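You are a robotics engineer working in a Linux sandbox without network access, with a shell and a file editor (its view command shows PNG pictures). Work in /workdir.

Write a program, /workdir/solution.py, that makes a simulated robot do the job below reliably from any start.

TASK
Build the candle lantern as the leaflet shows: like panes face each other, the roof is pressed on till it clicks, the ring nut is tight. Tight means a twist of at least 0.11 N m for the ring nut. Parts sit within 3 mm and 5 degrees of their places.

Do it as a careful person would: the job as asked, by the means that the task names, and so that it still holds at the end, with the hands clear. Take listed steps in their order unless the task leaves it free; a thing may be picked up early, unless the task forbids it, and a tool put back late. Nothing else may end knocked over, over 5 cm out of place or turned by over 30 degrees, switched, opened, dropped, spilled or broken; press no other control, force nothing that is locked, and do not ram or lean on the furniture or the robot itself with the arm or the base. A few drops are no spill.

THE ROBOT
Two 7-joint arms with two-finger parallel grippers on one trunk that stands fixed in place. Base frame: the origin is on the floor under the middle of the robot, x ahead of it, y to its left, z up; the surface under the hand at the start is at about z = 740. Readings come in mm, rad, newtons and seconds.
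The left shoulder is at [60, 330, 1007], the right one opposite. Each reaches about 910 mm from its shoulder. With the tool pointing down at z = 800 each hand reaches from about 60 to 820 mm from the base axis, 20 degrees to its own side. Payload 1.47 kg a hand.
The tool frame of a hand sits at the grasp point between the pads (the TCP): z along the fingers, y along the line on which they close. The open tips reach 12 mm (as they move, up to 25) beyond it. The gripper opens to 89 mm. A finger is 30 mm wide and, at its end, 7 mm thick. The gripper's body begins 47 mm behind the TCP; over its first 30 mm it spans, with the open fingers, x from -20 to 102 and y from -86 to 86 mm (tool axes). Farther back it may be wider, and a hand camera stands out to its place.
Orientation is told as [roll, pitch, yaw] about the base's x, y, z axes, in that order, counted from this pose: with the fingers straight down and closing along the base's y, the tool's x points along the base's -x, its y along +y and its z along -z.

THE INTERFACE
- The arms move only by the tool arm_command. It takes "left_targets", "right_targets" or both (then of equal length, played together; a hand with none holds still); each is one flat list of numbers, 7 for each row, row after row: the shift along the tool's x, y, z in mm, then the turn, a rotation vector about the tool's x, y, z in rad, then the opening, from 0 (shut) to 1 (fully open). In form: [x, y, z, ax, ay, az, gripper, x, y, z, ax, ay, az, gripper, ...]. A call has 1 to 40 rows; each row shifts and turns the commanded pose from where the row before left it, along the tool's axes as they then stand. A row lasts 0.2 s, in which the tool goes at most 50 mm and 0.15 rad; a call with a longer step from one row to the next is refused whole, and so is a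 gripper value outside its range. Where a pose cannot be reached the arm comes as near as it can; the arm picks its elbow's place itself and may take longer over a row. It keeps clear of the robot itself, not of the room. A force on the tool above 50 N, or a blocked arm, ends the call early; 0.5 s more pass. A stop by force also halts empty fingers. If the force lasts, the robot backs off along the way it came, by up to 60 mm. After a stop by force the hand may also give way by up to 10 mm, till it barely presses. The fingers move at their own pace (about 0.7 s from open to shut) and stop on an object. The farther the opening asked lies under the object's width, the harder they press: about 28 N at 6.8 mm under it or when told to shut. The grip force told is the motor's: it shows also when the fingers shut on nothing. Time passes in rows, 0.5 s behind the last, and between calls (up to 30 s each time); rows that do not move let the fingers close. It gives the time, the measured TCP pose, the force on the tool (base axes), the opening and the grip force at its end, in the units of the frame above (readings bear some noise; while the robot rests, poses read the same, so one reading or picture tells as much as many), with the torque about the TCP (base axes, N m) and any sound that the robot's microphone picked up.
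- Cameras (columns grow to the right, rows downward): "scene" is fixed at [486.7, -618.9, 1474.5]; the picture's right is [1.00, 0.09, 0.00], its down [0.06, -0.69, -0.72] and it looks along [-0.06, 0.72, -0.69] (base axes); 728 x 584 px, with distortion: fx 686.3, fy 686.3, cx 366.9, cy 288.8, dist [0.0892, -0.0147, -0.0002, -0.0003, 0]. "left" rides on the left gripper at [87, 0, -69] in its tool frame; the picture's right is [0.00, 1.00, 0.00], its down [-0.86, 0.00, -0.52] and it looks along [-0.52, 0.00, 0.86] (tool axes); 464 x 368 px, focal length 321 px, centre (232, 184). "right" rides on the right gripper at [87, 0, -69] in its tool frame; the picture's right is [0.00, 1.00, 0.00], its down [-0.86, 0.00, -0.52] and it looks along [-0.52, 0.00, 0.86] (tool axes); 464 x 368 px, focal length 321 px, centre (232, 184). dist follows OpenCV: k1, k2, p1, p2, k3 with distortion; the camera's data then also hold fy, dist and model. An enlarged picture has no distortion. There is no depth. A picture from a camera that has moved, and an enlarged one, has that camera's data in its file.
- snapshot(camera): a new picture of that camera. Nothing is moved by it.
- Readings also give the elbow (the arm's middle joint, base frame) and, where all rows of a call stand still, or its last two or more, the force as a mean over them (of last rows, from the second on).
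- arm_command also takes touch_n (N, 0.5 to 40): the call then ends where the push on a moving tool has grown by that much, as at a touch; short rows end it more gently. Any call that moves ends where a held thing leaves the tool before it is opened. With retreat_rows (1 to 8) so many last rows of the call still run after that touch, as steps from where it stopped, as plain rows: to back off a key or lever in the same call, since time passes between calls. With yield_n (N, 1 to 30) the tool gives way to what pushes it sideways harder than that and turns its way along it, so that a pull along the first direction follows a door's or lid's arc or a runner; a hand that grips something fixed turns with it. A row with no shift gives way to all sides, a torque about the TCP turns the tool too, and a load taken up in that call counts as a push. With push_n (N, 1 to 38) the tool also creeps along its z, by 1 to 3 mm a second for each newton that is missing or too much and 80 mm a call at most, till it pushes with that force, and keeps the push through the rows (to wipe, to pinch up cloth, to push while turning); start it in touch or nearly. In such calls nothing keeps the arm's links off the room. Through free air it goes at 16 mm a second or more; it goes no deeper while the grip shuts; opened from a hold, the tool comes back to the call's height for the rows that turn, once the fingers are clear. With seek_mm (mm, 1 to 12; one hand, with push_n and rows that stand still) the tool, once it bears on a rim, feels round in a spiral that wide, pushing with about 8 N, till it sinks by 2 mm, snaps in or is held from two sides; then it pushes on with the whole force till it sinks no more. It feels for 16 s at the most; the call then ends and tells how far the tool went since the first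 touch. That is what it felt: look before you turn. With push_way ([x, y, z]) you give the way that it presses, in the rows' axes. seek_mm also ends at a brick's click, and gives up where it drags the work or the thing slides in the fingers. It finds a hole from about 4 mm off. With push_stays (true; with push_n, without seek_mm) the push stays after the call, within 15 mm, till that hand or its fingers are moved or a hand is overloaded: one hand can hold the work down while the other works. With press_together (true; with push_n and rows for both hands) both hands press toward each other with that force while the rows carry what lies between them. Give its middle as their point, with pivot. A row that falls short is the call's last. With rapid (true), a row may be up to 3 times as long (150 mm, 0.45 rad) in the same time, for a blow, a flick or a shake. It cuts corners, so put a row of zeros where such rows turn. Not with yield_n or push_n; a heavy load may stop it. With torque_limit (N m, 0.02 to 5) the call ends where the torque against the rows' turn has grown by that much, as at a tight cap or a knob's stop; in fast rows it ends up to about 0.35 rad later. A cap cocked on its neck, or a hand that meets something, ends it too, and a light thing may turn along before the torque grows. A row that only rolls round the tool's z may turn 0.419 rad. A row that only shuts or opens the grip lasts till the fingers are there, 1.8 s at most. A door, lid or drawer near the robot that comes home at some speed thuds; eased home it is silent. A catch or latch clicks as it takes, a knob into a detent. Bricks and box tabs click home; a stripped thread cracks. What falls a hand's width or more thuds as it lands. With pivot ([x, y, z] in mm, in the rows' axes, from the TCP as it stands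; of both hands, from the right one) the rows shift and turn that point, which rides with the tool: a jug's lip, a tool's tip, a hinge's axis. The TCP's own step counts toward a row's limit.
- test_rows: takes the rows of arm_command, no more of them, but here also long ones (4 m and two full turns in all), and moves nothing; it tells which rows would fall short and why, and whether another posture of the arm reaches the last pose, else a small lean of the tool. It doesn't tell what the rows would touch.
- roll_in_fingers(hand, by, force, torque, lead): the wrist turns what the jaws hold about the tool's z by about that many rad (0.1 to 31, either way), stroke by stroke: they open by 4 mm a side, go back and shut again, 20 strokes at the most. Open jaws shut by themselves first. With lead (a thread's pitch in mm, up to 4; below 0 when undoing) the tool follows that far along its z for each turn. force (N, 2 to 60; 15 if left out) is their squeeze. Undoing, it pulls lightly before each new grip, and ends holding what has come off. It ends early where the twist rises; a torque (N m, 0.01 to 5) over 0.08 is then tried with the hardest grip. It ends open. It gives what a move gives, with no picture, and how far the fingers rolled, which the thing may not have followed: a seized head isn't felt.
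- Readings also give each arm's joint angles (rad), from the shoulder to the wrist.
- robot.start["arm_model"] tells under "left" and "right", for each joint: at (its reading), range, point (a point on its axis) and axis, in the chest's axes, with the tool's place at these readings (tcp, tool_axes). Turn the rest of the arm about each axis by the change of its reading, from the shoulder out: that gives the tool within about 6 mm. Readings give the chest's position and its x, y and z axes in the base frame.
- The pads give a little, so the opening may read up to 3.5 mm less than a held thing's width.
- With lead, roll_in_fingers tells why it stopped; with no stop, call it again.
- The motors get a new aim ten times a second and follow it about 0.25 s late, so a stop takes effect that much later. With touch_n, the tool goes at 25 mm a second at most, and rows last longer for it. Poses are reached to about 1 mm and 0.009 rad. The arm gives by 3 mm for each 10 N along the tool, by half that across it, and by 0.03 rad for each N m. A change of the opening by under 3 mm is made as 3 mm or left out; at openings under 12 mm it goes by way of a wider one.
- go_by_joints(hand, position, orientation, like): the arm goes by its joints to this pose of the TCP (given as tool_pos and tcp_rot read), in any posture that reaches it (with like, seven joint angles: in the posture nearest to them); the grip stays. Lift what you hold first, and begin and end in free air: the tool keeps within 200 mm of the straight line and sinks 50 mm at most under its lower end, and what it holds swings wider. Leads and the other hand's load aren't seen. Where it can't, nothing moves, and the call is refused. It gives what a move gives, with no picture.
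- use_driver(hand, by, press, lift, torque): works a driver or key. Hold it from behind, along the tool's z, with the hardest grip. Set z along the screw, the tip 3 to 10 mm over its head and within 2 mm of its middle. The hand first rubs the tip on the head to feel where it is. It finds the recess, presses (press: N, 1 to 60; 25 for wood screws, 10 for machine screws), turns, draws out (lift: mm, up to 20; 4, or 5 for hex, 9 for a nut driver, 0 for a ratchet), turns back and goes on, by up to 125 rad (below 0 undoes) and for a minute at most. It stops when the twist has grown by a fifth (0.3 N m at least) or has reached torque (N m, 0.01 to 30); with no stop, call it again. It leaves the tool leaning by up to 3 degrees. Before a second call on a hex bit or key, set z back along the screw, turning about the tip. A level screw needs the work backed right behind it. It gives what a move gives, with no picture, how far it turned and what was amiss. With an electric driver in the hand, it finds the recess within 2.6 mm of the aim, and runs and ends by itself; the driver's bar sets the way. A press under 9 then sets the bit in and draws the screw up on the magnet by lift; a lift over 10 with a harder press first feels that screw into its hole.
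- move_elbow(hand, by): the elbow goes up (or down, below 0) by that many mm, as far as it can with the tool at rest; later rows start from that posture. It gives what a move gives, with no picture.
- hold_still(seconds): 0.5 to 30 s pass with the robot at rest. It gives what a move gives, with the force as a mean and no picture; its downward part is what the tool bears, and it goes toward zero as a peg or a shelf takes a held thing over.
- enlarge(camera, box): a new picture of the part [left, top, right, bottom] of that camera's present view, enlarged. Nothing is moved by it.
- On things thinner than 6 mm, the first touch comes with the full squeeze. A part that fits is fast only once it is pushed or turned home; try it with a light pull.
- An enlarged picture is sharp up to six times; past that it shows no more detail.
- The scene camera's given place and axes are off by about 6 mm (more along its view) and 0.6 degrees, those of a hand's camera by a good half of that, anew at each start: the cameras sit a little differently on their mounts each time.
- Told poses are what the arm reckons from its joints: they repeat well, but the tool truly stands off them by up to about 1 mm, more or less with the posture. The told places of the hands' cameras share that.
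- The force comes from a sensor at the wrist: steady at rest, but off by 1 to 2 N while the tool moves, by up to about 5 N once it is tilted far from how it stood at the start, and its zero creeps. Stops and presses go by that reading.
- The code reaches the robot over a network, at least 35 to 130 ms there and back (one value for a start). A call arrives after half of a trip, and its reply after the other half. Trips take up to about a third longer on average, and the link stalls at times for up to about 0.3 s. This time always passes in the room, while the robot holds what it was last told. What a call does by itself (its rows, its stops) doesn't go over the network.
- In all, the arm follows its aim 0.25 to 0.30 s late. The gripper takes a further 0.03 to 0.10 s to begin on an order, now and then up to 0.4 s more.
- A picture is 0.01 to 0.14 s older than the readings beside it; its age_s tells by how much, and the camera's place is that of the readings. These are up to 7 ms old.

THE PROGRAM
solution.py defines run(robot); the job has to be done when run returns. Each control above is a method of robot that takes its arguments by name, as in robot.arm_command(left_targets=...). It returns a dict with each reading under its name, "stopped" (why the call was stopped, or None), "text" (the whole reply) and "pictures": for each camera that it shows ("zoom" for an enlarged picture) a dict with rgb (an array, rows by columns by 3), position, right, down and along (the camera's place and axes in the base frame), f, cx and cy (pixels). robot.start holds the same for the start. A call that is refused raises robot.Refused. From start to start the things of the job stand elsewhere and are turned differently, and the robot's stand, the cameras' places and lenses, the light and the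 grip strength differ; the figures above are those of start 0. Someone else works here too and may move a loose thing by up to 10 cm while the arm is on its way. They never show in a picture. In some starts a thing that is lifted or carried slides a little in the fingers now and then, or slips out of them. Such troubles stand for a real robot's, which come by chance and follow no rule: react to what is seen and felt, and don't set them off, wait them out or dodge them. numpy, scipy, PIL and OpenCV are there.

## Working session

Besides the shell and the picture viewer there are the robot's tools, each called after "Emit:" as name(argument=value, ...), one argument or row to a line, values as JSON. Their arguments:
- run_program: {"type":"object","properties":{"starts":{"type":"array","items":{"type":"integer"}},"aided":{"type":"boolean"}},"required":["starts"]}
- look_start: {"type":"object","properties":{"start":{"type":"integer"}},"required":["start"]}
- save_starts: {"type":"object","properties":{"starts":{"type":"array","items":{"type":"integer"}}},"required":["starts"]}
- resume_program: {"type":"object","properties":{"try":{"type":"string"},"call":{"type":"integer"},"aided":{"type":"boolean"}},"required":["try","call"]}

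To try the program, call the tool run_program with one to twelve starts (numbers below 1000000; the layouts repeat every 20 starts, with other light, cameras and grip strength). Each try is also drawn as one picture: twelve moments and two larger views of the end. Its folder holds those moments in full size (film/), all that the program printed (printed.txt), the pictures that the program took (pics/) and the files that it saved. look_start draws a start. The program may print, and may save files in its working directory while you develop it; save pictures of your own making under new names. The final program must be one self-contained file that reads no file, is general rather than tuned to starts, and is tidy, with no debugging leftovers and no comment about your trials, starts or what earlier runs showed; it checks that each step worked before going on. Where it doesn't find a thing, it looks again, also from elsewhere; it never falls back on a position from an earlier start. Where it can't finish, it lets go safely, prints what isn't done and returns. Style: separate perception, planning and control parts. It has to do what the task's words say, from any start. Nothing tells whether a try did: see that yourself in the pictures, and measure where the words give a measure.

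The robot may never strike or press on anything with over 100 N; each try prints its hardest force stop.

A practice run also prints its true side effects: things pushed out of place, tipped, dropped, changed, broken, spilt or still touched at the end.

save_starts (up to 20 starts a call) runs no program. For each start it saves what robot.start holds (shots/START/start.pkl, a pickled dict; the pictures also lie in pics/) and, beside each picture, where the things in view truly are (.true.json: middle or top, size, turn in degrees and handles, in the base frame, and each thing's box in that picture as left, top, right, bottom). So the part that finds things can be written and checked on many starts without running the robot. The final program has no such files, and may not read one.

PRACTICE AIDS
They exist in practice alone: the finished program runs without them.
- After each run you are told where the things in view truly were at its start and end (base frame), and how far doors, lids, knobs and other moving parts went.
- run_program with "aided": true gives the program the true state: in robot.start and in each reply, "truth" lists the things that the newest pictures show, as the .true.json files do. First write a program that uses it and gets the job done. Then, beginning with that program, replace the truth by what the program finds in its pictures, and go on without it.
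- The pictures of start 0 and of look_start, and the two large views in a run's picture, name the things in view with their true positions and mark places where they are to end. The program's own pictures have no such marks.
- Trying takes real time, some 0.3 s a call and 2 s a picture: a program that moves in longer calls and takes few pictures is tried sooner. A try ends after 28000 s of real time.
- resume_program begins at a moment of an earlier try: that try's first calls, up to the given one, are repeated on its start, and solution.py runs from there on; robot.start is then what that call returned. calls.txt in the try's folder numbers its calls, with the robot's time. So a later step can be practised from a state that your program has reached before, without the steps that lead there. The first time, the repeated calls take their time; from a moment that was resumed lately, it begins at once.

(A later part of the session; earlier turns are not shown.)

```bash
cd /workdir && cat src/d_bench.py src/e_plan.py
```

```text
# ======================================================================================
# Perception: the hands' cameras, and what is known to stand where
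# ======================================================================================

FAIR_SCORE = 0.3
GOOD_FIT = 0.55
# Points on the candle's wick and on the pane's fuller corners, each paired with a point beside the part.
TOP_MARKS = {CANDLE: [((0, 0, z), (x, 0, z)) for z in range(58, 63) for x in (-3, 3)],
             PANE: [((40.05 * side, 0, 91), (43 * side, 0, 91)) for side in (-1, 1)]}


class Eye:
    """The camera on one hand."""

    def __init__(self, link, arm):
        self.link, self.arm = link, arm
        self.lens = link.robot.start["pictures"][arm.hand]
        self.mount, self.tint = CAMERA_MOUNT, None

    def shoot(self, box=None):
        if box is None:
            return self.link.call("snapshot", camera=self.arm.hand)["pictures"][self.arm.hand]
        return self.link.call("enlarge", camera=self.arm.hand, box=[int(edge) for edge in box])["pictures"]["zoom"]

    def look(self, box=None):
        shot = self.shoot(box)
        left, _, right = np.linalg.svd(np.column_stack([shot["right"], shot["down"], shot["along"]]))
        tool = pose(self.arm.read("tool_pos"), left @ right @ CAMERA_MOUNT[:3, :3].T)
        if self.tint is None:
            self.tint = commonest_tint(shot["rgb"].astype(np.float32))
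        return Picture(shot, tool, self.mount, self.arm.width, self.tint)

    def look_at(self, solid, at, margin):
        """An enlarged picture of a shape with `margin` mm round it."""
        seen = carry(inverse(self.arm.measured() @ self.mount), carry(at, solid.points))
        scales = self.lens["f"] / np.maximum(seen[:, 2:], 20.0)
        pixels = seen[:, :2] * scales + (self.lens["cx"], self.lens["cy"])
        low = np.clip((pixels - margin * scales).min(0), 0, PICTURE_SIZE)
        high = np.clip((pixels + margin * scales).max(0), 0, PICTURE_SIZE)
        size = PICTURE_SIZE * np.clip(((high - low) / PICTURE_SIZE).max(), 1 / 6, 1)
        corner = np.clip((low + high - size) / 2, 0, PICTURE_SIZE - size)
        return self.look(None if size[0] > 420 else [*corner, *(corner + size)])


class Thing:
    def __init__(self, kind, at, in_lantern=False):
        self.kind, self.pose, self.in_lantern = kind, at, in_lantern

    @property
    def body(self):
        return self.kind.solid, self.pose

    @property
    def middle(self):
        return carry(self.pose, self.kind.solid.middle)

    @property
    def lying(self):
        return tilt_of(self.pose) > 0.8


class Bench:
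    """The frame with the parts built into it, the loose parts, the rack and the leaflet."""

    def __init__(self):
        self.frame = self.rack = self.leaflet = None
        self.loose = []
        self.built = []
        self.table = np.zeros((0, 2))

    def wanted(self):
        """Names of the parts still to be built in."""
        return ORDER[len(self.built):]

    def open_seats(self, kind):
        """The poses in the frame in which a part may end. Like panes face each other, unlike ones are neighbours."""
        seats = [upright(0, 0, SEATS[kind.solid].home, yaw) for yaw in QUARTERS]
        if kind.solid is not PANE:
            return seats
        panes = [(other is kind, seat[:2, 3]) for other, seat in self.built if other.solid is PANE]

        def free(groove):
            gaps = [(alike, np.linalg.norm(groove[:2, 3] - place)) for alike, place in panes]
            return all(gap > 80 if alike else 40 < gap < 80 for alike, gap in gaps)

        return [groove for seat in seats for flip in (0, np.pi) if free(groove := seat @ upright(0, PANE_OFFSET, 0, flip))]

    def lantern(self):
        """The frame and its parts as (solid, pose) pairs."""
        if self.frame is None:
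            return []
        parts = [(BASE, np.eye(4))] + [(POST, upright(0, 0, 0, yaw)) for yaw in QUARTERS]
        parts += [(kind.solid, seat) for kind, seat in self.built]
        parts += [(STUD, seat) for solid, seat in parts if solid is ROOF]
        return [(solid, self.frame.pose @ seat) for solid, seat in parts]

    def shell(self):
        """The lantern's dark outer shape as it now is."""
        roof = [carry(seat, piece) for kind, seat in self.built if kind.solid is ROOF for piece in ROOF.pieces]
        return Solid(FRAME.pieces + roof + [loft(square(47, 12), square(47, 104))]) if roof else FRAME

    def surroundings(self, *without):
        """All but the lantern, as (solid, pose) pairs."""
        things = [thing for thing in self.loose + [self.rack] if thing and thing not in without]
        return [thing.body for thing in things] + ([self.leaflet] if self.leaflet else [])

    def bodies(self, *without):
        return self.lantern() + self.surroundings(*without)

    def loose_ones(self, name):
        return [thing for thing in self.loose if thing.kind.name == name]


def cover(picture, bodies):
    """What the fingers and the given (solid, pose) pairs take up in a picture."""
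    mask = np.zeros(picture.shape, np.uint8)
    for solid, at in bodies:
        mask |= picture.silhouette(solid, at)
    return picture.hidden | cv2.dilate(mask, disc(1 + picture.focal / 200))


def in_front_of(picture, body, bodies):
    """Those of the bodies that rise well over the given one's foot and stand no farther from the camera."""
    def distance(solid, at):
        return np.linalg.norm((carry(at, solid.middle) - picture.camera[:3, 3])[:2])

    def height(solid, at, share):
        heights = carry(at, solid.points)[:, 2]
        return heights.min() + share * np.ptp(heights)

    return [other for other in bodies if distance(*other) < distance(*body) + 5 and height(*other, 1) > height(*body, 0.25)]


def find_things(pictures, kinds, known, fallen):
    """The best places for the kinds such that no two share a place, nor one of the `known` bodies'.

    `fallen` has a (score, thing) pair for a part that may have been dropped, into the lantern or onto any of its sides.
    """
    areas = [search_area(picture) for picture in pictures]

    def overlap(a, b):
        return any(solid.distance(carry(inverse(at) @ other_at, [other.middle]))[0] < 3
                   for (solid, at), (other, other_at) in ((a, b), (b, a)))

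    choices = []
    for kind in kinds:
        dropped = [(score, thing) for score, thing in fallen if thing.kind is kind]
        candidates = [(score, thing) for score, thing in dropped if score > FAIR_SCORE]
        for score, at in search(pictures, kind, kind.rests if dropped else kind.rests[:1], areas):
            taken = known + [thing.body for _, thing in candidates]
            if score > FAIR_SCORE and len(candidates) < 3 and not any(overlap((kind.solid, at), body) for body in taken):
                candidates.append((score, Thing(kind, at)))
        choices.append(candidates + [(0.0, None)])
    things = [thing for candidates in choices for _, thing in candidates if thing]
    clashes = {pair for pair in itertools.combinations(things, 2) if overlap(pair[0].body, pair[1].body)}
    best = max((choice for choice in itertools.product(*choices)
                if clashes.isdisjoint(itertools.combinations([thing for _, thing in choice], 2))),
               key=lambda choice: sum(score for score, _ in choice))
    return {thing.kind.name: thing for _, thing in best if thing}


def fallen_in(pictures, bench, kind):
    """(score, thing) for the place near its seat where a part most likely is, if it has slipped over the lantern."""
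    seats = [bench.frame.pose @ seat for seat in bench.open_seats(kind)]
    if kind.solid is PANE:
        found = [(top_edge_support(pictures, kind.colour, at), at) for at in seats]
    else:
        views = [(picture, picture.likeness(kind.colour)) for picture in pictures]
        starts = [seats[0] @ upright(0, 0, 3, yaw) for yaw in np.arange(0, kind.symmetry or 0.1, np.pi / 8)]
        slid = [slide_into_place(*view, kind.solid, at, 15)[1] for view in views for at in starts]
        found = [(support(views, kind.solid, at), at) for at in starts + slid]
    score, at = max(found, key=lambda entry: entry[0])
    return score, Thing(kind, at, in_lantern=True)


def lantern_in_place(pictures, bench, kind):
    """Whether wide pictures show the lantern where it was last measured, with or without that part on it."""
    part = kind.solid, bench.frame.pose @ bench.open_seats(kind)[0]
    sightings = [(picture, bench.shell(), cover(picture, [part])) for picture in pictures]
    fit = fit_outlines(sightings, bench.frame.pose, "dark", (3, 3, 1, 0, 0, 0.05), 4.0, tolerance=1.5)
    return fit.quality > 0.5 and apart(fit.pose, bench.frame.pose)[0] < 6


def read_bench(pictures, bench):
    """Finds everything anew in wide pictures of the table. Tells whether nothing is missing."""
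    wanted = bench.wanted()
    due, outside = KINDS[wanted[0]], KINDS["frame"]._replace(solid=bench.shell())
    kinds = [KINDS[name] for name in ["rack"] + wanted if KINDS[name].solid is not PANE]
    standing = bench.frame is not None and lantern_in_place(pictures, bench, due)
    known, fallen = ([(outside.solid, bench.frame.pose)], [fallen_in(pictures, bench, due)]) if standing else ([], [])
    found = find_things(pictures, kinds if standing else kinds + [outside], known, fallen)
    frame, bench.rack = found.pop("frame", None), found.pop("rack", None)
    if frame:
        change = 0.0 if bench.frame is None else yaw_of(bench.frame.pose) - yaw_of(frame.pose)
        bench.frame = Thing(KINDS["frame"], frame.pose @ upright(0, 0, 0, change - wrap(change, np.pi / 2)))
    panes = panes_in_rack(pictures, bench.rack.pose) if bench.rack else []
    bench.loose = list(found.values()) + [Thing(KINDS[f"{colour} pane"], at) for colour, at in panes]
    if due.solid is PANE and len(bench.loose_ones(due.name)) < wanted.count(due.name):
        bench.loose += find_things(pictures, [due], known + bench.bodies(), fallen).values()
    bench.leaflet = bench.leaflet or find_leaflet(pictures)
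    things = [thing for thing in bench.loose + [bench.frame, bench.rack] if thing]
    bench.table = np.vstack([bench.table] + [carry(thing.pose, thing.kind.solid.points)[:, :2] for thing in things])
    return bool((standing or frame) and bench.rack) and sorted(thing.kind.name for thing in bench.loose) == sorted(wanted)


def measure_thing(picture, thing, others):
    """Fits a part in a close picture of the place where it is expected."""
    solid, colour = thing.kind.solid, thing.kind.colour
    if solid is PANE and thing.in_lantern:
        return Fit(thing.pose, top_edge_support([picture], colour, thing.pose), 1)
    score, slid = slide_into_place(picture, picture.likeness(colour), solid, thing.pose, 9)
    if score < 0.25:
        return Fit(thing.pose, 0.0, 0)
    spread = (5, 5, 3 if thing.in_lantern else 0.7, 0, 0, 0.15 if thing.kind.symmetry or thing.lying else 0)

    def fit(at):
        in_slot = [(Solid([block(-44, 44, -4, 4, -2, 20)]), at)] if solid is PANE and not thing.lying else []
        sighting = picture, solid, cover(picture, in_front_of(picture, thing.body, others) + in_slot)
        return fit_outlines([sighting], at, colour, spread, 3.0, about=pose(carry(at, solid.middle)))

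    return max(fit(slid), fit(thing.pose), key=lambda fit: fit.quality)


def measure_dropped(eye, thing, others):
    """Fits a part that may rest on any side, seen from above. The ends of a candle or pane differ only by their marks."""
    kind, picture = thing.kind, eye.look_at(*thing.body, 35)
    likeness, patch = picture.likeness(kind.colour), picture.silhouette(*thing.body)
    starts = [Thing(kind, at) for rest in kind.rests for at in poses_on_patch(picture, likeness, patch, kind, rest)]
    fit = max((measure_thing(picture, start, others) for start in starts), key=lambda fit: fit.quality)
    thing = Thing(kind, fit.pose)
    if not thing.lying or kind.solid not in TOP_MARKS:
        return fit
    picture = eye.look_at(*thing.body, 13)
    fit = measure_thing(picture, thing, others)
    marks, beside = np.transpose(TOP_MARKS[kind.solid], (1, 0, 2))

    def marked(at):
        return np.abs(picture.sample(picture.rgb, carry(at, marks)) - picture.sample(picture.rgb, carry(at, beside))).sum()

    return fit._replace(pose=max(fit.pose, turned(fit.pose, carry(fit.pose, kind.solid.middle), np.pi), key=marked))


def measure_pane_in_hand(eye, kind, in_hand):
    """A held pane is seen edge-on, as a stripe. A longer one has slid down, a shorter one sits farther from the camera."""
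    heights = np.arange(-45, 30, 0.5)
    lines = [np.column_stack([np.full(len(heights), -40.5), np.full(len(heights), y), heights]) for y in (0, -4, 4)]
    picture = eye.look_at(Solid(lines), eye.arm.measured() @ in_hand, 4)
    contrast = picture.contrast(kind.colour)
    middle, left, right = (picture.sample(contrast, carry(picture.tool @ in_hand, line)) for line in lines)
    stripe = np.clip(middle - (left + right) / 2, 0, 0.4) / 0.4
    score, end = max((stripe[(heights > end) & (heights < end + 12)].mean() - stripe[heights < end].mean(), end)
                     for end in heights[16:-24])
    longer = 3.0 - end
    return Fit(shifted(in_hand, longer * (Z if longer > 2.5 else 0.3 * X if longer < -3.5 else 0)), score, len(heights))


def measure_in_hand(eye, kind, in_hand):
    """Fits a held part, which may have slid or turned between the pads. The pose is in the tool frame."""
    if kind.solid is PANE:
        return measure_pane_in_hand(eye, kind, in_hand)
    picture = eye.look_at(kind.solid, eye.arm.measured() @ in_hand, 14)
    spread = (1, 0.1, 3, 0, 0.02, 0.05 if kind.solid is ROOF else 0)

    def fit(down, tilt):
        start = picture.tool @ pose(down * Z, turn(tilt * Y)) @ in_hand
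        return fit_outlines([(picture, kind.solid, picture.hidden)], start, kind.colour, spread, 3.0, about=picture.tool)

    best = fit(0, 0)
    if best.quality < 0.75:
        best = max([best] + [fit(down, tilt) for down in range(0, 21, 5) for tilt in (-0.07, 0, 0.07)],
                   key=lambda fit: fit.quality)
    return best._replace(pose=inverse(picture.tool) @ best.pose)


def measure_lantern(eye, bench, held, reach):
    """Fits the outline of the frame, and of the roof once that is on, past the `held` bodies."""
    frame, solid = bench.frame.pose, bench.shell()
    picture = eye.look_at(solid, frame, 10 + reach)
    parts = [(kind.solid, frame @ seat) for kind, seat in bench.built if kind.solid not in (PANE, ROOF)]
    hidden = cover(picture, held + parts + in_front_of(picture, bench.frame.body, bench.surroundings()))
    return fit_outlines([(picture, solid, hidden)], frame, "dark", (reach, reach, 0.7, 0, 0, reach / 50), reach)


def measure_stud(eye, bench):
    """Places the lantern by the roof's stud, seen from nearly straight above, where its height hardly matters."""
    kind, seat = bench.built[-1]
    frame = bench.frame.pose
    stud = Solid([lathe((3, 156 if kind.solid is ROOF else 168), (3, 175.2), (2.3, 176), sides=20)])
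    picture = eye.look_at(stud, frame, 12 if kind.solid is ROOF else 30)
    if kind.solid is ROOF:
        _, frame = slide_into_place(picture, picture.likeness("brass"), stud, frame, 9)
        return fit_outlines([(picture, stud, picture.hidden)], frame, "brass", (3, 3, 0, 0, 0, 0), 1.5)
    _, cowl = slide_into_place(picture, picture.likeness(kind.colour), COWL, frame @ seat, 9)
    rough = fit_outlines([(picture, COWL, picture.hidden)], cowl, kind.colour, (3, 3, 1.5, 0, 0, 0), 3.0)
    under_cowl = rough.pose @ inverse(seat)
    fine = fit_outlines([(picture, stud, picture.hidden)], under_cowl, "brass", (0.8, 0.8, 0, 0, 0, 0), 1.2)
    found = fine.pose if fine.quality > GOOD_FIT else under_cowl
    return rough._replace(pose=shifted(frame, (found - frame)[:3, 3] * (1, 1, 0)))


# ======================================================================================
# Planning: grasps, seats, clearance and routes
# ======================================================================================

# Width between the pads, opening on approach, heights of the finger tips above the part's lowest point (the deepest
# grasp first), for a lying part the point on its axis over which the hand stands, by how much the width may turn
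# out less, and, once one is chosen, the tool's pose in the part's frame.
Grasp = namedtuple("Grasp", "width opening tips along give on_part", defaults=[0.0, 4.0, None])
GRASPS = {CUP: Grasp(40.1, 58.0, [9.5]), CANDLE: Grasp(34.0, 52.0, [29.0]), PANE: Grasp(3.0, 16.0, [54.0, 70.0], give=1.5),
          ROOF: Grasp(44.0, 64.0, [36.0]), COWL: Grasp(56.1, 72.0, [1.8]), NUT: Grasp(6.2, 30.0, [20.0], give=3.0)}
SIDE_GRASPS = {NUT: Grasp(22.0, 38.0, [2.0], -4.0), CANDLE: Grasp(34.0, 52.0, [8.0], 8.0),
               PANE: Grasp(81.0, FULL_OPENING, [0.0], 30.0)}

CARRY_HEIGHT = 122.0
LOOKING = pose(-80 * Z)
LIFTED = pose(-(CARRY_HEIGHT + 8) * Z)

Plan = namedtuple("Plan", "thing picker grasp builder seat room")


def hover_height(kind):
    """Height of a carried part's foot when it arrives over the frame."""
    return max(SEATS[kind.solid].mouth, 108.0) + 25.0


def stand_off(kind):
    """The step from over the seat to where the hand looks at it: for the stud, the camera goes straight above."""
    return pose((-55 if kind.solid in (COWL, NUT) else 0, 0, 0))


def coming_in(kind):
    """The steps from the hand's last pose in the frame to those it has to reach coming and going."""
    above = pose(-max(hover_height(kind) - SEATS[kind.solid].home, 65.0 if kind.solid is ROOF else 48.0) * Z)
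    return [above, above @ stand_off(kind)]


def cloud(points):
    """Points all over the box that holds the given ones."""
    low, high = points.min(0), points.max(0)
    spacing = max(9.0, (high - low).min() / 5)
    grid = np.array(list(itertools.product(*(np.linspace(a, b, 2 + int((b - a) / spacing)) for a, b in zip(low, high)))))
    return grid[np.any((grid == low) | (grid == high), axis=1)]


def hand_pieces(opening):
    """Bounds of the fingers, the knuckles, the body, the camera on its strut, the box on the back and the wrist."""
    knuckle = 55 + 0.36 * opening
    return finger_tips(opening).pieces + finger_roots(opening).pieces + [
        block(-20, 20, -knuckle, knuckle, -77, -42), block(-34, 36, -55, 55, -170, -77),
        block(74, 108, -17, 17, -96, -60), block(30, 80, -8, 8, -125, -80), block(-56, -30, -17, 17, -117, -80),
        block(-55, 55, -55, 55, -280, -170)]


@cache
def hand_cloud(opening):
    return np.vstack([cloud(piece) for piece in hand_pieces(opening)])


def clearance(points, bodies, least=60.0):
    """The least distance between the points and the (solid, pose) pairs, as far as it is under `least`."""
    for solid, at in bodies:
        local = carry(inverse(at), points)
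        near = np.all((local > solid.points.min(0) - least) & (local < solid.points.max(0) + least), axis=1)
        if near.any():
            least = max(min(least, solid.distance(local[near]).min()), 0.0)
    return least


def from_above(thing, grasp, point, heading, tips, lean=0.0):
    """The grasp over a point, at that heading, with the tips that high on the part and the hand leant toward its camera."""
    height = carry(thing.pose, thing.kind.solid.points)[:, 2].min() + tips + 13 * np.sin(lean)
    tool = tool_pose((point[0], point[1], height), heading, -lean * Y) @ pose((-20 * lean, 0, -finger_reach(grasp.width)))
    return grasp._replace(on_part=inverse(thing.pose) @ tool)


def grasps_of(thing):
    """The grasps after which a part can be built in. A lying one gets its top on the camera's side."""
    grasp, axis = (SIDE_GRASPS if thing.lying else GRASPS)[thing.kind.solid], thing.pose[:3, 2]
    headings = ([np.arctan2(-axis[1], -axis[0])] if thing.lying else
                yaw_of(thing.pose) + np.arange(0, 2 * np.pi, thing.kind.symmetry or np.pi / 12))
    return [from_above(thing, grasp, thing.pose[:3, 3] + grasp.along * axis, heading, tips)
            for tips in grasp.tips for heading in headings]


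def rough_grasps_of(thing):
    """Grasps from any side, down on the table, that will do to move a lying part, which may turn as the fingers close."""
    points, grasps = carry(thing.pose, thing.kind.solid.points), []
    narrowest = SIDE_GRASPS[thing.kind.solid].width
    for heading in np.arctan2(thing.pose[1, 2], thing.pose[0, 2]) + np.arange(0, 2 * np.pi, np.pi / 12):
        seen = points @ turn(heading * Z)
        width, middle = np.ptp(seen[:, 1]).round(), turn(heading * Z) @ (seen.min(0) + seen.max(0)) / 2
        grasp = Grasp(width, min(width + 14, FULL_OPENING), [0.0], give=width - narrowest + 4)
        grasps += [from_above(thing, grasp, middle, heading, 0.0, lean) for lean in (0.0, 0.17, 0.34)]
    return [grasp for grasp in grasps if grasp.width < FULL_OPENING - 6]


def pose_in_hand(kind):
    """Where an upright part sits in the tool frame when it was taken as planned."""
    grasp = GRASPS[kind.solid]
    return inverse(tool_pose((grasp.tips[0] + finger_reach(grasp.width)) * Z, 0.0))


def between_pads(kind, in_hand):
    """A part's pose in the tool frame once the pads have closed on it, centred and, if upright, counted from the usual yaw."""
    axes = in_hand[:3, :3]
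    if axes[2, 2] < -0.7:
        yaw = yaw_of(inverse(pose_in_hand(kind)) @ in_hand)
        axes = pose_in_hand(kind)[:3, :3] @ turn((wrap(yaw, np.pi / 2) if kind.solid is ROOF else 0.0) * Z)
    return pose(in_hand[:3, 3] * (1, 0, 1), axes)


def seats_of(kind, bench, arm):
    """The poses in the frame to which an arm may bring a part; the nut's leaves the wrist all its room for screwing."""
    if kind.solid is not NUT:
        return bench.open_seats(kind)
    heading = arm.bearing(bench.frame.pose) + arm.side * 3.1 + 2.0
    return [upright(0, 0, SEATS[NUT].home, heading - yaw_of(bench.frame.pose))]


def room_for(tool, opening, bodies):
    return clearance(carry(tool, hand_cloud(opening)), bodies)


def merit(arm, tool, steps, opening, bodies):
    """Room round the hand counts most, then an easy posture. The poses those steps away have to be in reach too."""
    stretch, wound = max(arm.stretch(tool @ step) for step in steps), arm.wrist_turn(tool)
    if stretch > arm.REACH or not 0.15 < wound < 5.6:
        return -np.inf
    room = room_for(tool, opening, bodies)
    return min(room, 8) * 4 + min(room, 22) - 1.5 * abs(wound - 1.2) - stretch / 60 - max(stretch - 660, 0) / 6


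def best_of(options):
    """The few best of some (merit, option) pairs, without those that are out of reach."""
    return sorted((entry for entry in options if np.isfinite(entry[0])), key=lambda entry: -entry[0])[:3]


def picks_for(arm, thing, grasps, bodies):
    """(merit, grasp) for the best ways in which an arm takes a part; a deep and straight grasp counts for more."""
    tools = [thing.pose @ grasp.on_part for grasp in grasps]
    deepest = min(tool[2, 3] for tool in tools)
    return best_of((merit(arm, tool, [LIFTED], grasp.opening, bodies) - (tool[2, 3] - deepest) - 35 * abs(tool[2, 0]), grasp)
                   for tool, grasp in zip(tools, grasps))


def plans_for(arms, bench, thing, instead_of=None):
    """(merit, plan) for the ways to build a part in, best first. A lying part changes hands to get upright."""
    kind, plans = thing.kind, []
    bodies, surroundings = bench.bodies(thing, instead_of), bench.surroundings(thing, instead_of)
    for picker, other in (arms, arms[::-1]):
        builder = other if thing.lying else picker
        places = best_of((merit(builder, bench.frame.pose @ seat @ inverse(pose_in_hand(kind)), coming_in(kind),
                                GRASPS[kind.solid].opening, surroundings), seat) for seat in seats_of(kind, bench, builder))
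        for first, grasp in picks_for(picker, thing, grasps_of(thing), bodies):
            room = room_for(thing.pose @ grasp.on_part, grasp.opening, bodies)
            plans += [(first + second, Plan(thing, picker, grasp, builder, seat, room)) for second, seat in places]
    return sorted(plans, key=lambda entry: -entry[0])


def free_spot(arms, bench, thing):
    """The middle of a bare patch of table, well within both arms' reach, that has room for a part and a hand."""
    hull = ConvexHull(bench.table).equations
    radius = np.linalg.norm(np.ptp(carry(thing.pose, thing.kind.solid.points)[:, :2], axis=0)) / 2
    spots = [np.array((x, y, TABLE + 10)) for x in range(240, 660, 20) for y in range(-300, 301, 20)
             if (hull @ (x, y, 1)).max() < -radius]

    def worth(spot):
        room = clearance(spot[None], bench.bodies(thing)) - radius
        return min(room, 15) * 10 + min(room, 50) - max(arm.stretch(pose(spot)) for arm in arms) / 5

    return max(spots, key=worth, default=thing.middle)


def plan_relay(arms, bench, thing):
    """(arm, grasp, new pose) to move a part that cannot well be built in from where it is, or None."""
    grasps = grasps_of(thing) + (rough_grasps_of(thing) if thing.lying else [])
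    spot, bodies, options = free_spot(arms, bench, thing), bench.bodies(thing), []
    picks = [(arm, *pick) for arm in arms for pick in picks_for(arm, thing, grasps, bodies)]
    for yaw in np.arange(8) * np.pi / 4:
        at = shifted(turned(thing.pose, thing.middle, yaw), (spot - thing.middle) * (1, 1, 0))
        for onward, _ in plans_for(arms, bench, Thing(thing.kind, at), instead_of=thing)[:1]:
            options += [(first + merit(arm, at @ grasp.on_part, [LIFTED], grasp.opening, bodies) + onward, (arm, grasp, at))
                        for arm, first, grasp in picks]
    return next((relay for _, relay in best_of(options)), None)


def resting_place(arms, bench, hold):
    """Where to put a held part away: back where it was found, or upright on a free spot."""
    if hold.origin is not None:
        return hold.origin
    x, y, _ = free_spot(arms, bench, Thing(hold.kind, np.eye(4)))
    return upright(x, y, TABLE)


def view_from_above(arm, thing):
    """A tool pose that has the camera straight over a part."""
    tool = tool_pose((0, 0, 0), arm.bearing(thing.pose) + arm.side * 0.6, (0, 0.3, 0))
    return shifted(tool, thing.middle + 260 * Z - carry(tool, CAMERA_MOUNT[:3, 3]))


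def meeting_pose(giver):
    """Where a hand holds out a lying part, its top pointing up and toward the other hand."""
    return tool_pose((400, 0, 990), giver.side * np.pi / 2, (0, 0.916, 0))


def taking_over(taker, hold):
    """The tool pose that takes a held-out part upright, clear of the hand that holds it."""
    kind = hold.kind
    giver = [(Solid([piece]), hold.arm.measured()) for piece in hand_pieces(hold.grasp.width)]
    tools = [hold.pose @ upright(0, 0, 0, yaw) @ inverse(pose_in_hand(kind)) for yaw in QUARTERS[::2 if kind.symmetry else 1]]
    return max(tools, key=lambda tool: merit(taker, tool, [LOOKING], GRASPS[kind.solid].opening, giver))


def route(arm, goal, opening, bodies):
    """Waypoints up, across and down to the goal; the way across clears any loose thing, and the given bodies."""
    start = arm.aim
    cargo = [carry(arm.hold.in_hand, cloud(arm.hold.kind.solid.points))] if arm.hold else []
    points = np.vstack([hand_cloud(opening)] + cargo)
    level = shifted(goal, (start[2, 3] - goal[2, 3]) * Z)
    swept = np.vstack([carry(at, points) for at in arm.arc(level) + arm.trace([level], 40.0, 0.4)]) - start[2, 3] * Z

    def room(height):
        return clearance(swept + height * Z, bodies, 25.0)

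    lowest = max(TABLE + CARRY_HEIGHT - swept[:, 2].min(), min(start[2, 3], goal[2, 3]))
    heights = np.arange(lowest, max(lowest, 1100) + 1, 5.0)
    height = next((height for height in heights if room(height) > 20), None) or max(heights, key=room)
    return [shifted(at, max(height - at[2, 3], 0) * Z) for at in (start, goal)] + [goal]
```

```bash
cd /workdir && cat src/f_arm.py
```

```text
# ======================================================================================
# Control: the arms
# ======================================================================================

class Setback(Exception):
    """A step did not work out; the message says what was seen or felt."""


class Link:
    """The line to the robot; keeps the newest readings and the sounds heard."""

    def __init__(self, robot):
        self.robot = robot
        self.reading = robot.start
        self.sounds = []

    def call(self, control, **arguments):
        try:
            reply = getattr(self.robot, control)(**arguments)
        except self.robot.Refused as refusal:
            raise Setback(f"the robot refused {control}: {refusal}") from refusal
        if "left_tool_pos" in reply:
            self.reading = reply
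        self.sounds += [reply["heard"]] if reply.get("heard") else []
        return reply


class Hold:
    """A part in a hand: its pose in the tool frame, and the pose in which this hand found it on the table."""

    def __init__(self, arm, kind, grasp, in_hand, origin):
        self.arm, self.kind, self.grasp, self.origin = arm, kind, grasp, origin
        self.in_hand = between_pads(kind, in_hand)

    @property
    def pose(self):
        return self.arm.measured() @ self.in_hand

    @property
    def firm(self):
        """Whether the fingers stand as wide as the part is."""
        return -self.grasp.give < self.arm.width - self.grasp.width < 2

    def tool_for(self, at):
        return at @ inverse(self.in_hand)

    def measure(self):
        fit = measure_in_hand(self.arm.eye, self.kind, self.in_hand)
        if fit.quality > 0.4:
            self.in_hand = fit.pose


class Arm:
    """Moves one hand through poses. The robot's rows are relative, so the commanded pose is kept here."""
    REACH = 728.0
    WRIST = np.array([0.0, 0.0, -300.0])
    STIFFNESS = np.array([4.0, 4.0, 2.2])

    def __init__(self, link, hand):
        self.link, self.hand = link, hand
        self.side = 1 if hand == "left" else -1
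        self.shoulder = np.add(link.reading["chest position"], link.reading["arm_model"][hand]["point"][0])
        self.aim = self.measured()
        self.heading = heading_and_lean(self.aim)[0]
        self.opening = FULL_OPENING
        self.hold = None
        self.eye = Eye(link, self)
        self.tare()

    # ---- readings

    def read(self, name):
        return self.link.reading[f"{self.hand}_{name}"]

    def measured(self):
        return pose(self.read("tool_pos"), Rotation.from_euler("xyz", self.read("tcp_rot")).as_matrix() @ TOOL_DOWN)

    @property
    def width(self):
        return self.read("grip_width")

    def tare(self):
        self.unloaded = np.r_[self.read("contact_force"), self.read("ft_torque")]

    def load(self):
        """Force and torque on the tool beyond those in free air."""
        return np.r_[self.read("contact_force"), self.read("ft_torque")] - self.unloaded

    # ---- what the arm can do

    def bearing(self, tool):
        """The direction from the shoulder to the wrist, seen from above."""
        offset = carry(tool, self.WRIST) - self.shoulder
        return np.arctan2(offset[1], offset[0])

    def stretch(self, tool):
        """Distance from the shoulder to the wrist."""
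        return np.linalg.norm(carry(tool, self.WRIST) - self.shoulder)

    def wrist_turn(self, tool):
        """How far the wrist is wound up from its stop at this pose, roughly."""
        return 2.7 + wrap(self.side * (heading_and_lean(tool)[0] - self.bearing(tool)) - 2.7)

    def arc(self, goal):
        """About where a move by the joints leads: the wrist goes round the shoulder, and the hand swings on it."""
        def polar(tool, heading):
            x, y, z = carry(tool, self.WRIST) - self.shoulder
            return np.hypot(x, y), np.arctan2(y, x), z, heading, *heading_and_lean(tool)[1]

        ends = polar(self.aim, self.heading), polar(goal, self.bearing(goal) + self.side * self.wrist_turn(goal))
        return [tool_pose(self.shoulder + turn(bearing * Z) @ (radius, 0, z), heading, lean) @ pose(-self.WRIST)
                for radius, bearing, z, heading, *lean in np.linspace(*ends, 24)]

    def trace(self, goals, step, swing):
        """Poses along straight moves through the goals, turning the way round that spares the wrist its stop."""
        poses, heading = [self.aim], self.heading
        for goal in goals:
            start, lean = poses[-1][:3, 3], heading_and_lean(poses[-1])[1]
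            way, leaning = goal[:3, 3] - start, heading_and_lean(goal)[1] - lean
            turning = self.bearing(goal) + self.side * self.wrist_turn(goal) - heading
            if abs(wrap(turning)) < 0.3 and np.linalg.norm(way[:2]) < 100:
                turning = wrap(turning)
            count = int(np.ceil(max(np.linalg.norm(way) / step, (abs(turning) + np.linalg.norm(leaning)) / swing, 1e-3)))
            poses += [tool_pose(start + share * way, heading + share * turning, lean + share * leaning)
                      for share in np.arange(1, count + 1) / count]
            heading += turning
        return poses[1:]

    def rows(self, poses):
        """Rows through the poses, rounded as the robot rounds them, and the poses that these lead to."""
        targets, reached = [], [self.aim]
        for goal in poses:
            change = inverse(reached[-1]) @ goal
            shift, swing = change[:3, 3].round(1), turn_vector(change).round(4)
            targets += [*shift.tolist(), *swing.tolist(), min(1.0, self.opening / FULL_OPENING)]
            reached.append(reached[-1] @ pose(shift, turn(swing)))
        return {f"{self.hand}_targets": targets}, reached[1:]

    def can_reach(self, goal):
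        targets, _ = self.rows(self.trace([goal], 250.0, 0.8))
        text = self.link.call("test_rows", **targets)["text"]
        return "fall short" not in text or "another posture of the arm reaches" in text

    # ---- moving

    def retarget(self, aim):
        self.aim = aim
        self.heading += wrap(heading_and_lean(aim)[0] - self.heading)

    def play(self, poses, **options):
        """Goes through poses, one a row. Returns why that ended early, or None."""
        for first in range(0, len(poses), 40):
            targets, rows = self.rows(poses[first:first + 40])
            reply = self.link.call("arm_command", **targets, **options)
            reason = reply["stopped"] or ("the arm fell short" if "short by" in reply["text"] else None)
            if reason:
                here = self.measured()
                rows = rows[:1 + int(np.argmin([sum(np.multiply(apart(row, here), (1, 50))) for row in rows]))] + [here]
            for row in rows:
                self.retarget(row)
            if reason:
                return self.heed(reason)
        return None

    @staticmethod
    def heed(reason):
        if "left the tool" in reason:
            raise Setback("the part slipped out of the fingers")
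        return reason

    def arrive(self, reason):
        """Ends a move through free air, for which any reason to stop is a setback."""
        if reason:
            raise Setback(f"the {self.hand} hand was stopped on its way ({self.heed(reason)})")
        self.tare()
        distance, angle = apart(self.aim, self.measured())
        if distance > 1.5 or angle > 0.015:
            self.retarget(self.measured())

    def move(self, *goals, step=45.0, swing=0.14, opening=None):
        """Moves through free air."""
        if opening is not None:
            self.opening = opening
        self.arrive(self.play(self.trace(goals, step, swing) + [goals[-1]]))

    def pinpoint(self, goal, point, tolerance):
        """Brings a point of the tool over its place in the goal.

        The arm steps by whole millimetres from where it stands, so it comes in anew till it happens to end close.
        """
        self.move(goal, step=20.0)
        for attempt in range(5):
            error = carry(self.measured(), point) - carry(goal, point)
            if np.linalg.norm(error[:2]) < tolerance + 0.06 * attempt:
                break
            self.retarget(shifted(self.aim, 0.5 * error))
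            self.move(shifted(goal, turn(2.4 * attempt * Z) @ (4.5, 0, 3.5)), goal)

    def feel(self, goal, force, step):
        """Moves toward a pose till the push has grown by `force`. Tells whether something was met."""
        start, way = self.aim, goal[:3, 3] - self.aim[:3, 3]
        reason = self.play(self.trace([goal], step, 0.05), touch_n=force)
        if reason and "row's line" in reason:
            self.retarget(shifted(start, way * (way @ (self.aim - start)[:3, 3]) / (way @ way + 1e-9)))
        return reason is not None

    def press(self, force, until=lambda: False):
        """Bears down, a little more at a time, till the push is `force` or `until` holds."""
        for _ in range(25):
            missing = force - self.load()[2]
            if missing < 0.5 or until():
                break
            deeper = shifted(self.aim, -np.clip(missing / self.STIFFNESS[2], 1.0, 3.0) * Z)
            self.play(self.trace([deeper], 1.5, 0.05) + [deeper])

    def relax(self, force=2.5):
        """Gives way till the hand bears on nothing with more than that force."""
        for _ in range(5):
            if np.linalg.norm(self.load()[:3]) < force:
                break
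            easier = shifted(self.aim, self.load()[:3] / self.STIFFNESS)
            self.play(self.trace([easier], 5.0, 0.05) + [easier])
        self.retarget(self.measured())

    def held_down(self):
        """Pulls up lightly, and tells whether that is resisted."""
        start = self.measured()[2, 3]
        for _ in range(10):
            if self.load()[2] < -2.2 or self.measured()[2, 3] > start + 3.5:
                break
            self.play([shifted(self.aim, 1.5 * Z)] * 2)
        return self.load()[2] < -2.2

    def seek(self, force):
        """Feels round in a spiral for the hole or peg that the held part has missed."""
        self.play([self.aim] * 5, push_n=force, seek_mm=5.0)
        self.retarget(self.measured())
        self.relax()

    def spin(self, angle, axis, swing, pitch=0.0, **options):
        """Turns clockwise about the vertical through `axis`, sinking by `pitch` mm a turn. Tells whether it was stopped."""
        angles = np.linspace(0, angle, 1 + int(np.ceil(abs(angle) / swing)))[1:]
        poses = [shifted(turned(self.aim, axis, -a), -pitch * a / (2 * np.pi) * Z) for a in angles]
        return self.play(poses + poses[-1:], **options) is not None

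    def grip(self, opening):
        self.opening = opening
        self.play([self.aim] * 2)

    def swing(self, goal):
        """Goes to a pose by the joints, into a posture with the elbow up. Long straight moves would let it drift outward."""
        orientation = Rotation.from_matrix(goal[:3, :3] @ TOOL_DOWN).as_euler("xyz")
        like = [-self.side * self.bearing(goal), 0.0, 0.0, 2.0, 0.0, 1.2, self.wrist_turn(goal) - np.pi]
        try:
            reply = self.link.call("go_by_joints", hand=self.hand, position=goal[:3, 3].tolist(),
                                   orientation=orientation.tolist(), like=[float(angle) for angle in like])
        except Setback:
            return self.move(goal, step=30.0)
        self.heading = self.bearing(self.measured()) + self.side * (self.read("joint angles")[6] + np.pi)
        self.retarget(self.measured() if reply["stopped"] else goal)
        self.arrive(reply["stopped"])
```

```bash
cd /workdir && cat src/g_job.py; cat dev/e31.py
```

```text
# ======================================================================================
# Control: getting about, looking round and handling parts
# ======================================================================================

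class Hands:
    """Both arms, and what they do with any part."""
    # x, y to the arm's own side, z, heading, lean and opening for wide pictures, in rounds
    VIEWS = [[(370, 330, 1120, 0.22, 0.26, 14.0), (370, 130, 1120, 0.0, 0.26, FULL_OPENING)],
             [(330, 430, 1100, 0.6, 0.1, FULL_OPENING), (480, 230, 1100, 0.0, 0.2, FULL_OPENING),
              (290, 120, 1080, -0.3, 0.3, FULL_OPENING)]]

    def __init__(self, link, bench):
        self.bench = bench
        self.arms = [Arm(link, hand) for hand in HANDS]

    @staticmethod
    def rest_pose(arm):
        return tool_pose((340, arm.side * 460, 1020), arm.side * 0.7, (0, 0.25, 0))

    def get_ready(self, arm):
        """Brings an arm to its rest and calibrates its camera on its own fingers."""
        outside = arm.aim[1, 3] - np.clip(arm.aim[1, 3], -480, 480)
        if outside:
            arm.play([shifted(arm.aim, -way * Y) for way in np.linspace(0, outside, 2 + int(abs(outside) / 40))])
        arm.swing(self.rest_pose(arm))
        shots = [(arm.eye.shoot(box), arm.width) for box in ((0, 215, 193, 368), (271, 215, 464, 368))]
        arm.grip(36.0)
        arm.grip(36.0)
        arm.eye.mount = calibrate(shots + [(arm.eye.shoot((116, 184, 348, 368)), arm.width)]).pose

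    def travel(self, arm, goal, opening=None):
        opening = arm.opening if opening is None else opening
        up, across, down = route(arm, goal, max(opening, arm.opening), self.bench.bodies())
        distance, angle = apart(up, across)
        if distance < 80 and angle < 0.3:
            return arm.move(up, across, down, step=30.0, opening=opening)
        if apart(arm.aim, up)[0] > 1:
            arm.move(up, step=30.0)
        arm.swing(across)
        if apart(across, down)[0] > 1 or opening != arm.opening:
            arm.move(down, step=30.0, opening=opening)

    def park(self, arm):
        if apart(arm.aim, self.rest_pose(arm))[0] > 20:
            self.travel(arm, self.rest_pose(arm))

    def make_way_for(self, arm):
        for other in self.arms:
            if other is not arm:
                self.park(other)

    def survey(self):
        """Looks the table over with both hands' cameras, and from further places while something is missing."""
        pictures = []
        for views in self.VIEWS:
            for arm in self.arms:
                self.make_way_for(arm)
                for x, y, z, heading, lean, opening in views:
                    self.travel(arm, tool_pose((x, arm.side * y, z), arm.side * heading, (0, lean, 0)), opening)
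                    pictures.append(arm.eye.look())
            if read_bench(pictures, self.bench):
                break
        for thing in self.bench.loose_ones(self.bench.wanted()[0]):
            if (thing.lying or len(thing.kind.rests) > 1) and not thing.in_lantern:
                self.examine(thing)

    def examine(self, thing):
        """Looks closely at how a part rests, as it may have been dropped."""
        arm = min(self.arms, key=lambda arm: arm.stretch(thing.pose))
        self.make_way_for(arm)
        self.travel(arm, view_from_above(arm, thing), FULL_OPENING)
        fit = measure_dropped(arm.eye, thing, self.bench.bodies(thing))
        if fit.quality > GOOD_FIT:
            thing.pose = fit.pose

    @staticmethod
    def close_on(arm, thing, grasp, origin):
        hold = Hold(arm, thing.kind, grasp, inverse(arm.measured()) @ thing.pose, origin)
        arm.grip(max(grasp.width - grasp.give - 5, 0.0))
        if not hold.firm:
            raise Setback(f"the fingers closed to {arm.width:.1f} mm, not on the {thing.kind.name}")
        arm.hold = hold
        return hold

    @staticmethod
    def let_go(arm):
        arm.relax()
        arm.hold = None
        arm.grip(arm.width + 15)

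    def take(self, arm, thing, grasp):
        """Measures a loose part from close by and closes on it."""
        aside = 30 if thing.kind.solid is PANE and not thing.lying else 0
        self.travel(arm, thing.pose @ grasp.on_part @ LOOKING @ pose(aside * Y), FULL_OPENING if aside else max(grasp.opening, 55))
        fit = measure_thing(arm.eye.look_at(*thing.body, 14), thing, self.bench.bodies(thing))
        if fit.quality < GOOD_FIT:
            raise Setback(f"the {thing.kind.name} is not seen where it was")
        thing.pose = fit.pose
        tool = thing.pose @ grasp.on_part
        arm.move(shifted(tool, 50 * Z), opening=grasp.opening)
        if arm.feel(tool, 5.0, 5.0) and apart(arm.measured(), tool)[0] > 2.5:
            raise Setback(f"the fingers met something on their way to the {thing.kind.name}")
        if grasp.tips == [0.0]:
            arm.feel(shifted(tool, -12 * Z), 3.0, 1.0)
            arm.move(shifted(arm.measured(), (finger_advance(grasp.width) - finger_advance(grasp.opening) - 0.5) * Z))
        hold = self.close_on(arm, thing, grasp, thing.pose)
        self.bench.loose.remove(thing)
        return hold

    def put_down(self, hold, at):
        arm, tool = hold.arm, hold.tool_for(at)
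        self.travel(arm, shifted(tool, 45 * Z))
        if not arm.feel(shifted(tool, 6 * Z), 5.0, 4.0):
            arm.feel(shifted(tool, -12 * Z), 4.0, 1.0)
        self.let_go(arm)
        self.bench.loose.append(Thing(hold.kind, at))

    def hand_over(self, hold, taker):
        """Passes a part that was picked up lying to the other hand, which then has it upright."""
        giver, grasp = hold.arm, GRASPS[hold.kind.solid]
        self.travel(giver, meeting_pose(giver))
        hold.measure()
        tool = taking_over(taker, hold)
        self.travel(taker, tool @ pose((0, 0, -70)), grasp.opening)
        if taker.feel(tool, 4.0, 5.0):
            raise Setback(f"the {taker.hand} hand met something on its way to take over the {hold.kind.name}")
        taken = self.close_on(taker, Thing(hold.kind, hold.pose), grasp, None)
        giver.hold = None
        giver.grip(hold.grasp.opening)
        giver.move(giver.aim @ pose((0, 0, -60)))
        self.park(giver)
        return taken

    def clear(self):
        """Puts back what is still held and parks both hands, from wherever a step left them."""
        for arm in self.arms:
            arm.grip(arm.opening)
            if arm.hold and not arm.hold.firm:
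                arm.hold = None
        for arm in sorted(self.arms, key=lambda arm: arm.hold is not None):
            if apart(arm.aim, self.rest_pose(arm))[0] > 20:
                arm.relax() if arm.hold else self.let_go(arm)
                arm.play(arm.trace([arm.aim @ pose((0, 0, -50))], 15.0, 0.1))
            if arm.hold:
                self.put_down(arm.hold, resting_place(self.arms, self.bench, arm.hold))
            self.park(arm)


# ======================================================================================
# Control: the job
# ======================================================================================

class Builder:
    TRIES = 4
    SETBACKS = 6
    PITCH = 1.0
    TWIST = 0.22

    def __init__(self, robot):
        self.link, self.bench = Link(robot), Bench()
        self.hands = Hands(self.link, self.bench)

    # ---- fetching a part

    def workable(self, plan):
        """Asks the robot whether its arms can follow a plan."""
        kind, pick = plan.thing.kind, plan.thing.pose @ plan.grasp.on_part
        place = self.bench.frame.pose @ plan.seat @ inverse(pose_in_hand(kind))
        self.hands.make_way_for(plan.picker)
        if not plan.picker.can_reach(pick @ LIFTED):
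            return False
        self.hands.make_way_for(plan.builder)
        return all(plan.builder.can_reach(place @ step) for step in coming_in(kind))

    def choose(self, name):
        """The best plan for a part of that name that the arms can follow, or None."""
        things = self.bench.loose_ones(name)
        if not things or not self.bench.frame:
            raise Setback(f"the {'frame' if things else name} is not found")
        things = [thing for thing in things if thing.in_lantern] or things
        plans = sorted((entry for thing in things for entry in plans_for(self.hands.arms, self.bench, thing)),
                       key=lambda entry: -entry[0])
        return next((plan for _, plan in plans[:12] if self.workable(plan)), None)

    def bring_into_the_open(self, thing):
        """Moves a part to a free spot, if that can be done; a pane cannot be stood on the table."""
        relay = (thing.lying or thing.kind.solid is not PANE) and plan_relay(self.hands.arms, self.bench, thing)
        if relay:
            arm, grasp, at = relay
            self.hands.make_way_for(arm)
            self.hands.put_down(self.hands.take(arm, thing, grasp), at)
            self.hands.survey()

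    def fetch(self, name):
        """Gets a part of that name upright into a hand that reaches the frame. Returns the hold and its seat."""
        plan = self.choose(name)
        if plan is None or plan.room < 5:
            self.bring_into_the_open(plan.thing if plan else self.bench.loose_ones(name)[0])
            plan = self.choose(name)
        if plan is None:
            raise Setback(f"no hand can bring the {name} to the frame")
        hold = self.hands.take(plan.picker, plan.thing, plan.grasp)
        return (hold if plan.builder is plan.picker else self.hands.hand_over(hold, plan.builder)), plan.seat

    # ---- setting it in

    def tool_at(self, hold, seat, height):
        """The tool pose that has the part over its seat with its foot that high in the frame."""
        return hold.tool_for(self.bench.frame.pose @ shifted(seat, (height - seat[2, 3]) * Z))

    def excess(self, hold):
        """How far a held part stands above its home."""
        return (hold.pose - self.bench.frame.pose)[2, 3] - SEATS[hold.kind.solid].home

    def sight(self, hold, reach):
        """Measures the part in the fingers and the lantern below it. Returns how far the lantern was off."""
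        hold.measure()
        if hold.kind.solid in (COWL, NUT):
            fit = measure_stud(hold.arm.eye, self.bench)
        else:
            fit = measure_lantern(hold.arm.eye, self.bench, [(hold.kind.solid, hold.pose)], reach)
        if fit.quality < GOOD_FIT:
            raise Setback("the lantern is not seen where it was")
        distance, angle = apart(fit.pose, self.bench.frame.pose)
        self.bench.frame.pose = fit.pose
        return distance + 50 * angle

    def line_up(self, hold, seat):
        arm, solid = hold.arm, hold.kind.solid
        mouth, hover = SEATS[solid].mouth, hover_height(hold.kind)
        self.hands.travel(arm, self.tool_at(hold, seat, hover) @ stand_off(hold.kind))
        if self.sight(hold, 6.0) > 3 or hover > mouth + 40:
            arm.move(self.tool_at(hold, seat, mouth + 18) @ stand_off(hold.kind), step=20.0)
            self.sight(hold, 2.0)
        arm.pinpoint(self.tool_at(hold, seat, mouth + 13), hold.in_hand[:3, 3], 0.7 if solid in (PANE, ROOF) else 0.45)

    def lower(self, hold, seat):
        """Sinks a lined-up part, slowly at the mouth and near home, till it bears on something."""
        home, mouth = SEATS[hold.kind.solid]
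        for height, force, step in ((mouth - 6, 4.0, 1.0), (home + 8, 8.0, 4.0), (home - 12, 5.0, 1.0)):
            goal = self.tool_at(hold, seat, height)
            if goal[2, 3] < hold.arm.aim[2, 3] and hold.arm.feel(goal, force, step):
                return True
        return False

    def settle(self, hold, missed_before):
        """Tells whether a loose-fitting part is home; one that missed before is helped the last bit of its way."""
        arm, solid = hold.arm, hold.kind.solid
        if missed_before and solid is not COWL and 2.0 < self.excess(hold) < 85:
            arm.press(14.0)
            arm.relax()
        if missed_before and solid is not PANE and self.excess(hold) > 2.6:
            arm.seek(6.0)
        return -8.0 < self.excess(hold) < (14.0 if solid is PANE else 2.6)

    def click_home(self, hold, missed_before):
        """Presses the roof on till it is heard to snap, or at least holds against a pull."""
        def clicked():
            return any(word in sound for sound in self.link.sounds for word in ("snap", "click"))

        if self.excess(hold) > 6:
            return False
        hold.arm.press(43.0, until=clicked)
        hold.arm.press(15.0)
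        hold.arm.relax()
        return clicked() or (self.excess(hold) < 1.5 and hold.arm.held_down())

    def catch_thread(self, hold, axis):
        """Gives the nut its first turn under a light push. Tells whether it has caught."""
        arm = hold.arm
        arm.hold = None
        arm.press(3.0)
        arm.spin(4.0, axis, 0.14, self.PITCH)
        if not arm.held_down():
            arm.hold = hold
            return False
        arm.relax(1.0)
        return True

    def run_down(self, arm, angle, axis, near_end):
        """Turns the nut on; near the end slowly and bearing down, so that the lantern stays put. Tells whether it got stiff."""
        if not near_end:
            return arm.spin(angle, axis, 0.12, self.PITCH, torque_limit=0.06)
        arm.press(6.0)
        stiff = arm.spin(angle, axis, 0.05, self.PITCH, torque_limit=0.06)
        arm.relax(1.5)
        return stiff

    def tighten(self, arm, axis):
        """Turns on in small steps while bearing down firmly. Returns the twist reached."""
        arm.press(18.0)
        twists = [0.0]
        while len(twists) < 30 and min(twists[-2:]) < self.TWIST:
            arm.spin(0.03, axis, 0.015)
            twists.append(arm.load()[5])
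        arm.relax()
        return min(twists[-2:])

    def screw_on(self, hold, missed_before):
        """Runs the nut down the stud by half turns and tightens it."""
        arm = hold.arm
        if missed_before:
            arm.seek(6.0)
        axis = hold.pose[:2, 3]
        if not self.catch_thread(hold, axis):
            return False
        stroke_end = arm.heading
        for stroke in range(26):
            if arm.heading < stroke_end + 0.3:
                arm.grip(46.0)
                arm.spin(-np.pi, axis, 0.14)
                arm.grip(0.0)
                if not hold.firm:
                    raise Setback("the fingers did not close on the nut's ring")
            if self.run_down(arm, arm.heading - stroke_end, axis, stroke >= 9):
                twist = self.tighten(arm, axis)
                if twist > 0.7 * self.TWIST:
                    hold.measure()
                    if self.excess(hold) > 4 and stroke < 7:
                        raise Setback("the nut has jammed before it is down on the cowl")
                    print(f"The ring nut is tightened to {twist:.2f} N m.")
                    return True
        raise Setback("the nut does not get tight")

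    def set_in(self, hold, seat):
        """Builds a held part in; where it is blocked, lifts it, looks again and tries anew."""
        finish = {ROOF: self.click_home, NUT: self.screw_on}.get(hold.kind.solid, self.settle)
        for attempt in range(self.TRIES):
            self.line_up(hold, seat)
            self.link.sounds.clear()
            if self.lower(hold, seat) and finish(hold, attempt > 0):
                self.bench.built.append((hold.kind, seat))
                self.hands.let_go(hold.arm)
                return
            hold.arm.relax()
        raise Setback(f"the {hold.kind.name} does not go home")

    # ---- the whole job

    def build(self):
        for arm in self.hands.arms:
            self.hands.get_ready(arm)
        self.hands.survey()
        setbacks = []
        while self.bench.wanted():
            try:
                self.set_in(*self.fetch(self.bench.wanted()[0]))
            except Setback as setback:
                setbacks.append(len(self.bench.built))
                if setbacks.count(setbacks[-1]) == self.SETBACKS:
                    raise
                print(f"Looking again, as {setback}.")
                self.hands.clear()
                self.hands.survey()


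def run(robot):
    builder = Builder(robot)
    for step in (builder.build, builder.hands.clear):
        try:
            step()
        except Setback as setback:
            print(f"Stopped, as {setback}.")
    wanted = builder.bench.wanted()
    print(f"Not done: {', '.join(wanted)}." if wanted else "The lantern is built.")
# parts are toppled once on a free spot
_dropped=set(); _set_in=Builder.set_in; WHICH=(1,2,5,8)
def _toppling(b,hold,seat):
    key=len(b.bench.built)
    if key in _dropped or key not in WHICH: return _set_in(b,hold,seat)
    _dropped.add(key); arm=hold.arm; so=hold.kind.solid; H=b.hands
    rng=np.random.default_rng(int(abs(b.bench.frame.pose[0,3]*7))+key)
    spot=free_spot(H.arms,b.bench,Thing(KINDS['roof'],np.eye(4))); 
    if so is NUT: H.put_down(hold,upright(spot[0],spot[1],TABLE,arm.bearing(pose(spot))+arm.side*1.2))
    else:
        head=arm.bearing(pose(spot))+arm.side*rng.uniform(.8,2.6); lean=(0,.75,0) if so is CANDLE else (.5*rng.choice([-1,1]),0,0)
        tool=tool_pose((0,0,0),head,lean); P=carry(tool@hold.in_hand,so.points); ax=(tool@hold.in_hand)[:3,2]*(1,1,0); ax/=np.linalg.norm(ax)
        foot=P[P[:,2]<P[:,2].min()+.5].mean(0); tool=shifted(tool,np.r_[spot[:2],TABLE+2]-foot-ax*(20 if so is CANDLE else 46))
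        H.travel(arm,tool); arm.hold=None; arm.grip(80.); arm.move(arm.aim@pose((0,0,-90)),step=20.)
    LOG.say('DROPPED',hold.kind.name)
    raise Setback('test drop')
Builder.set_in=_toppling
```

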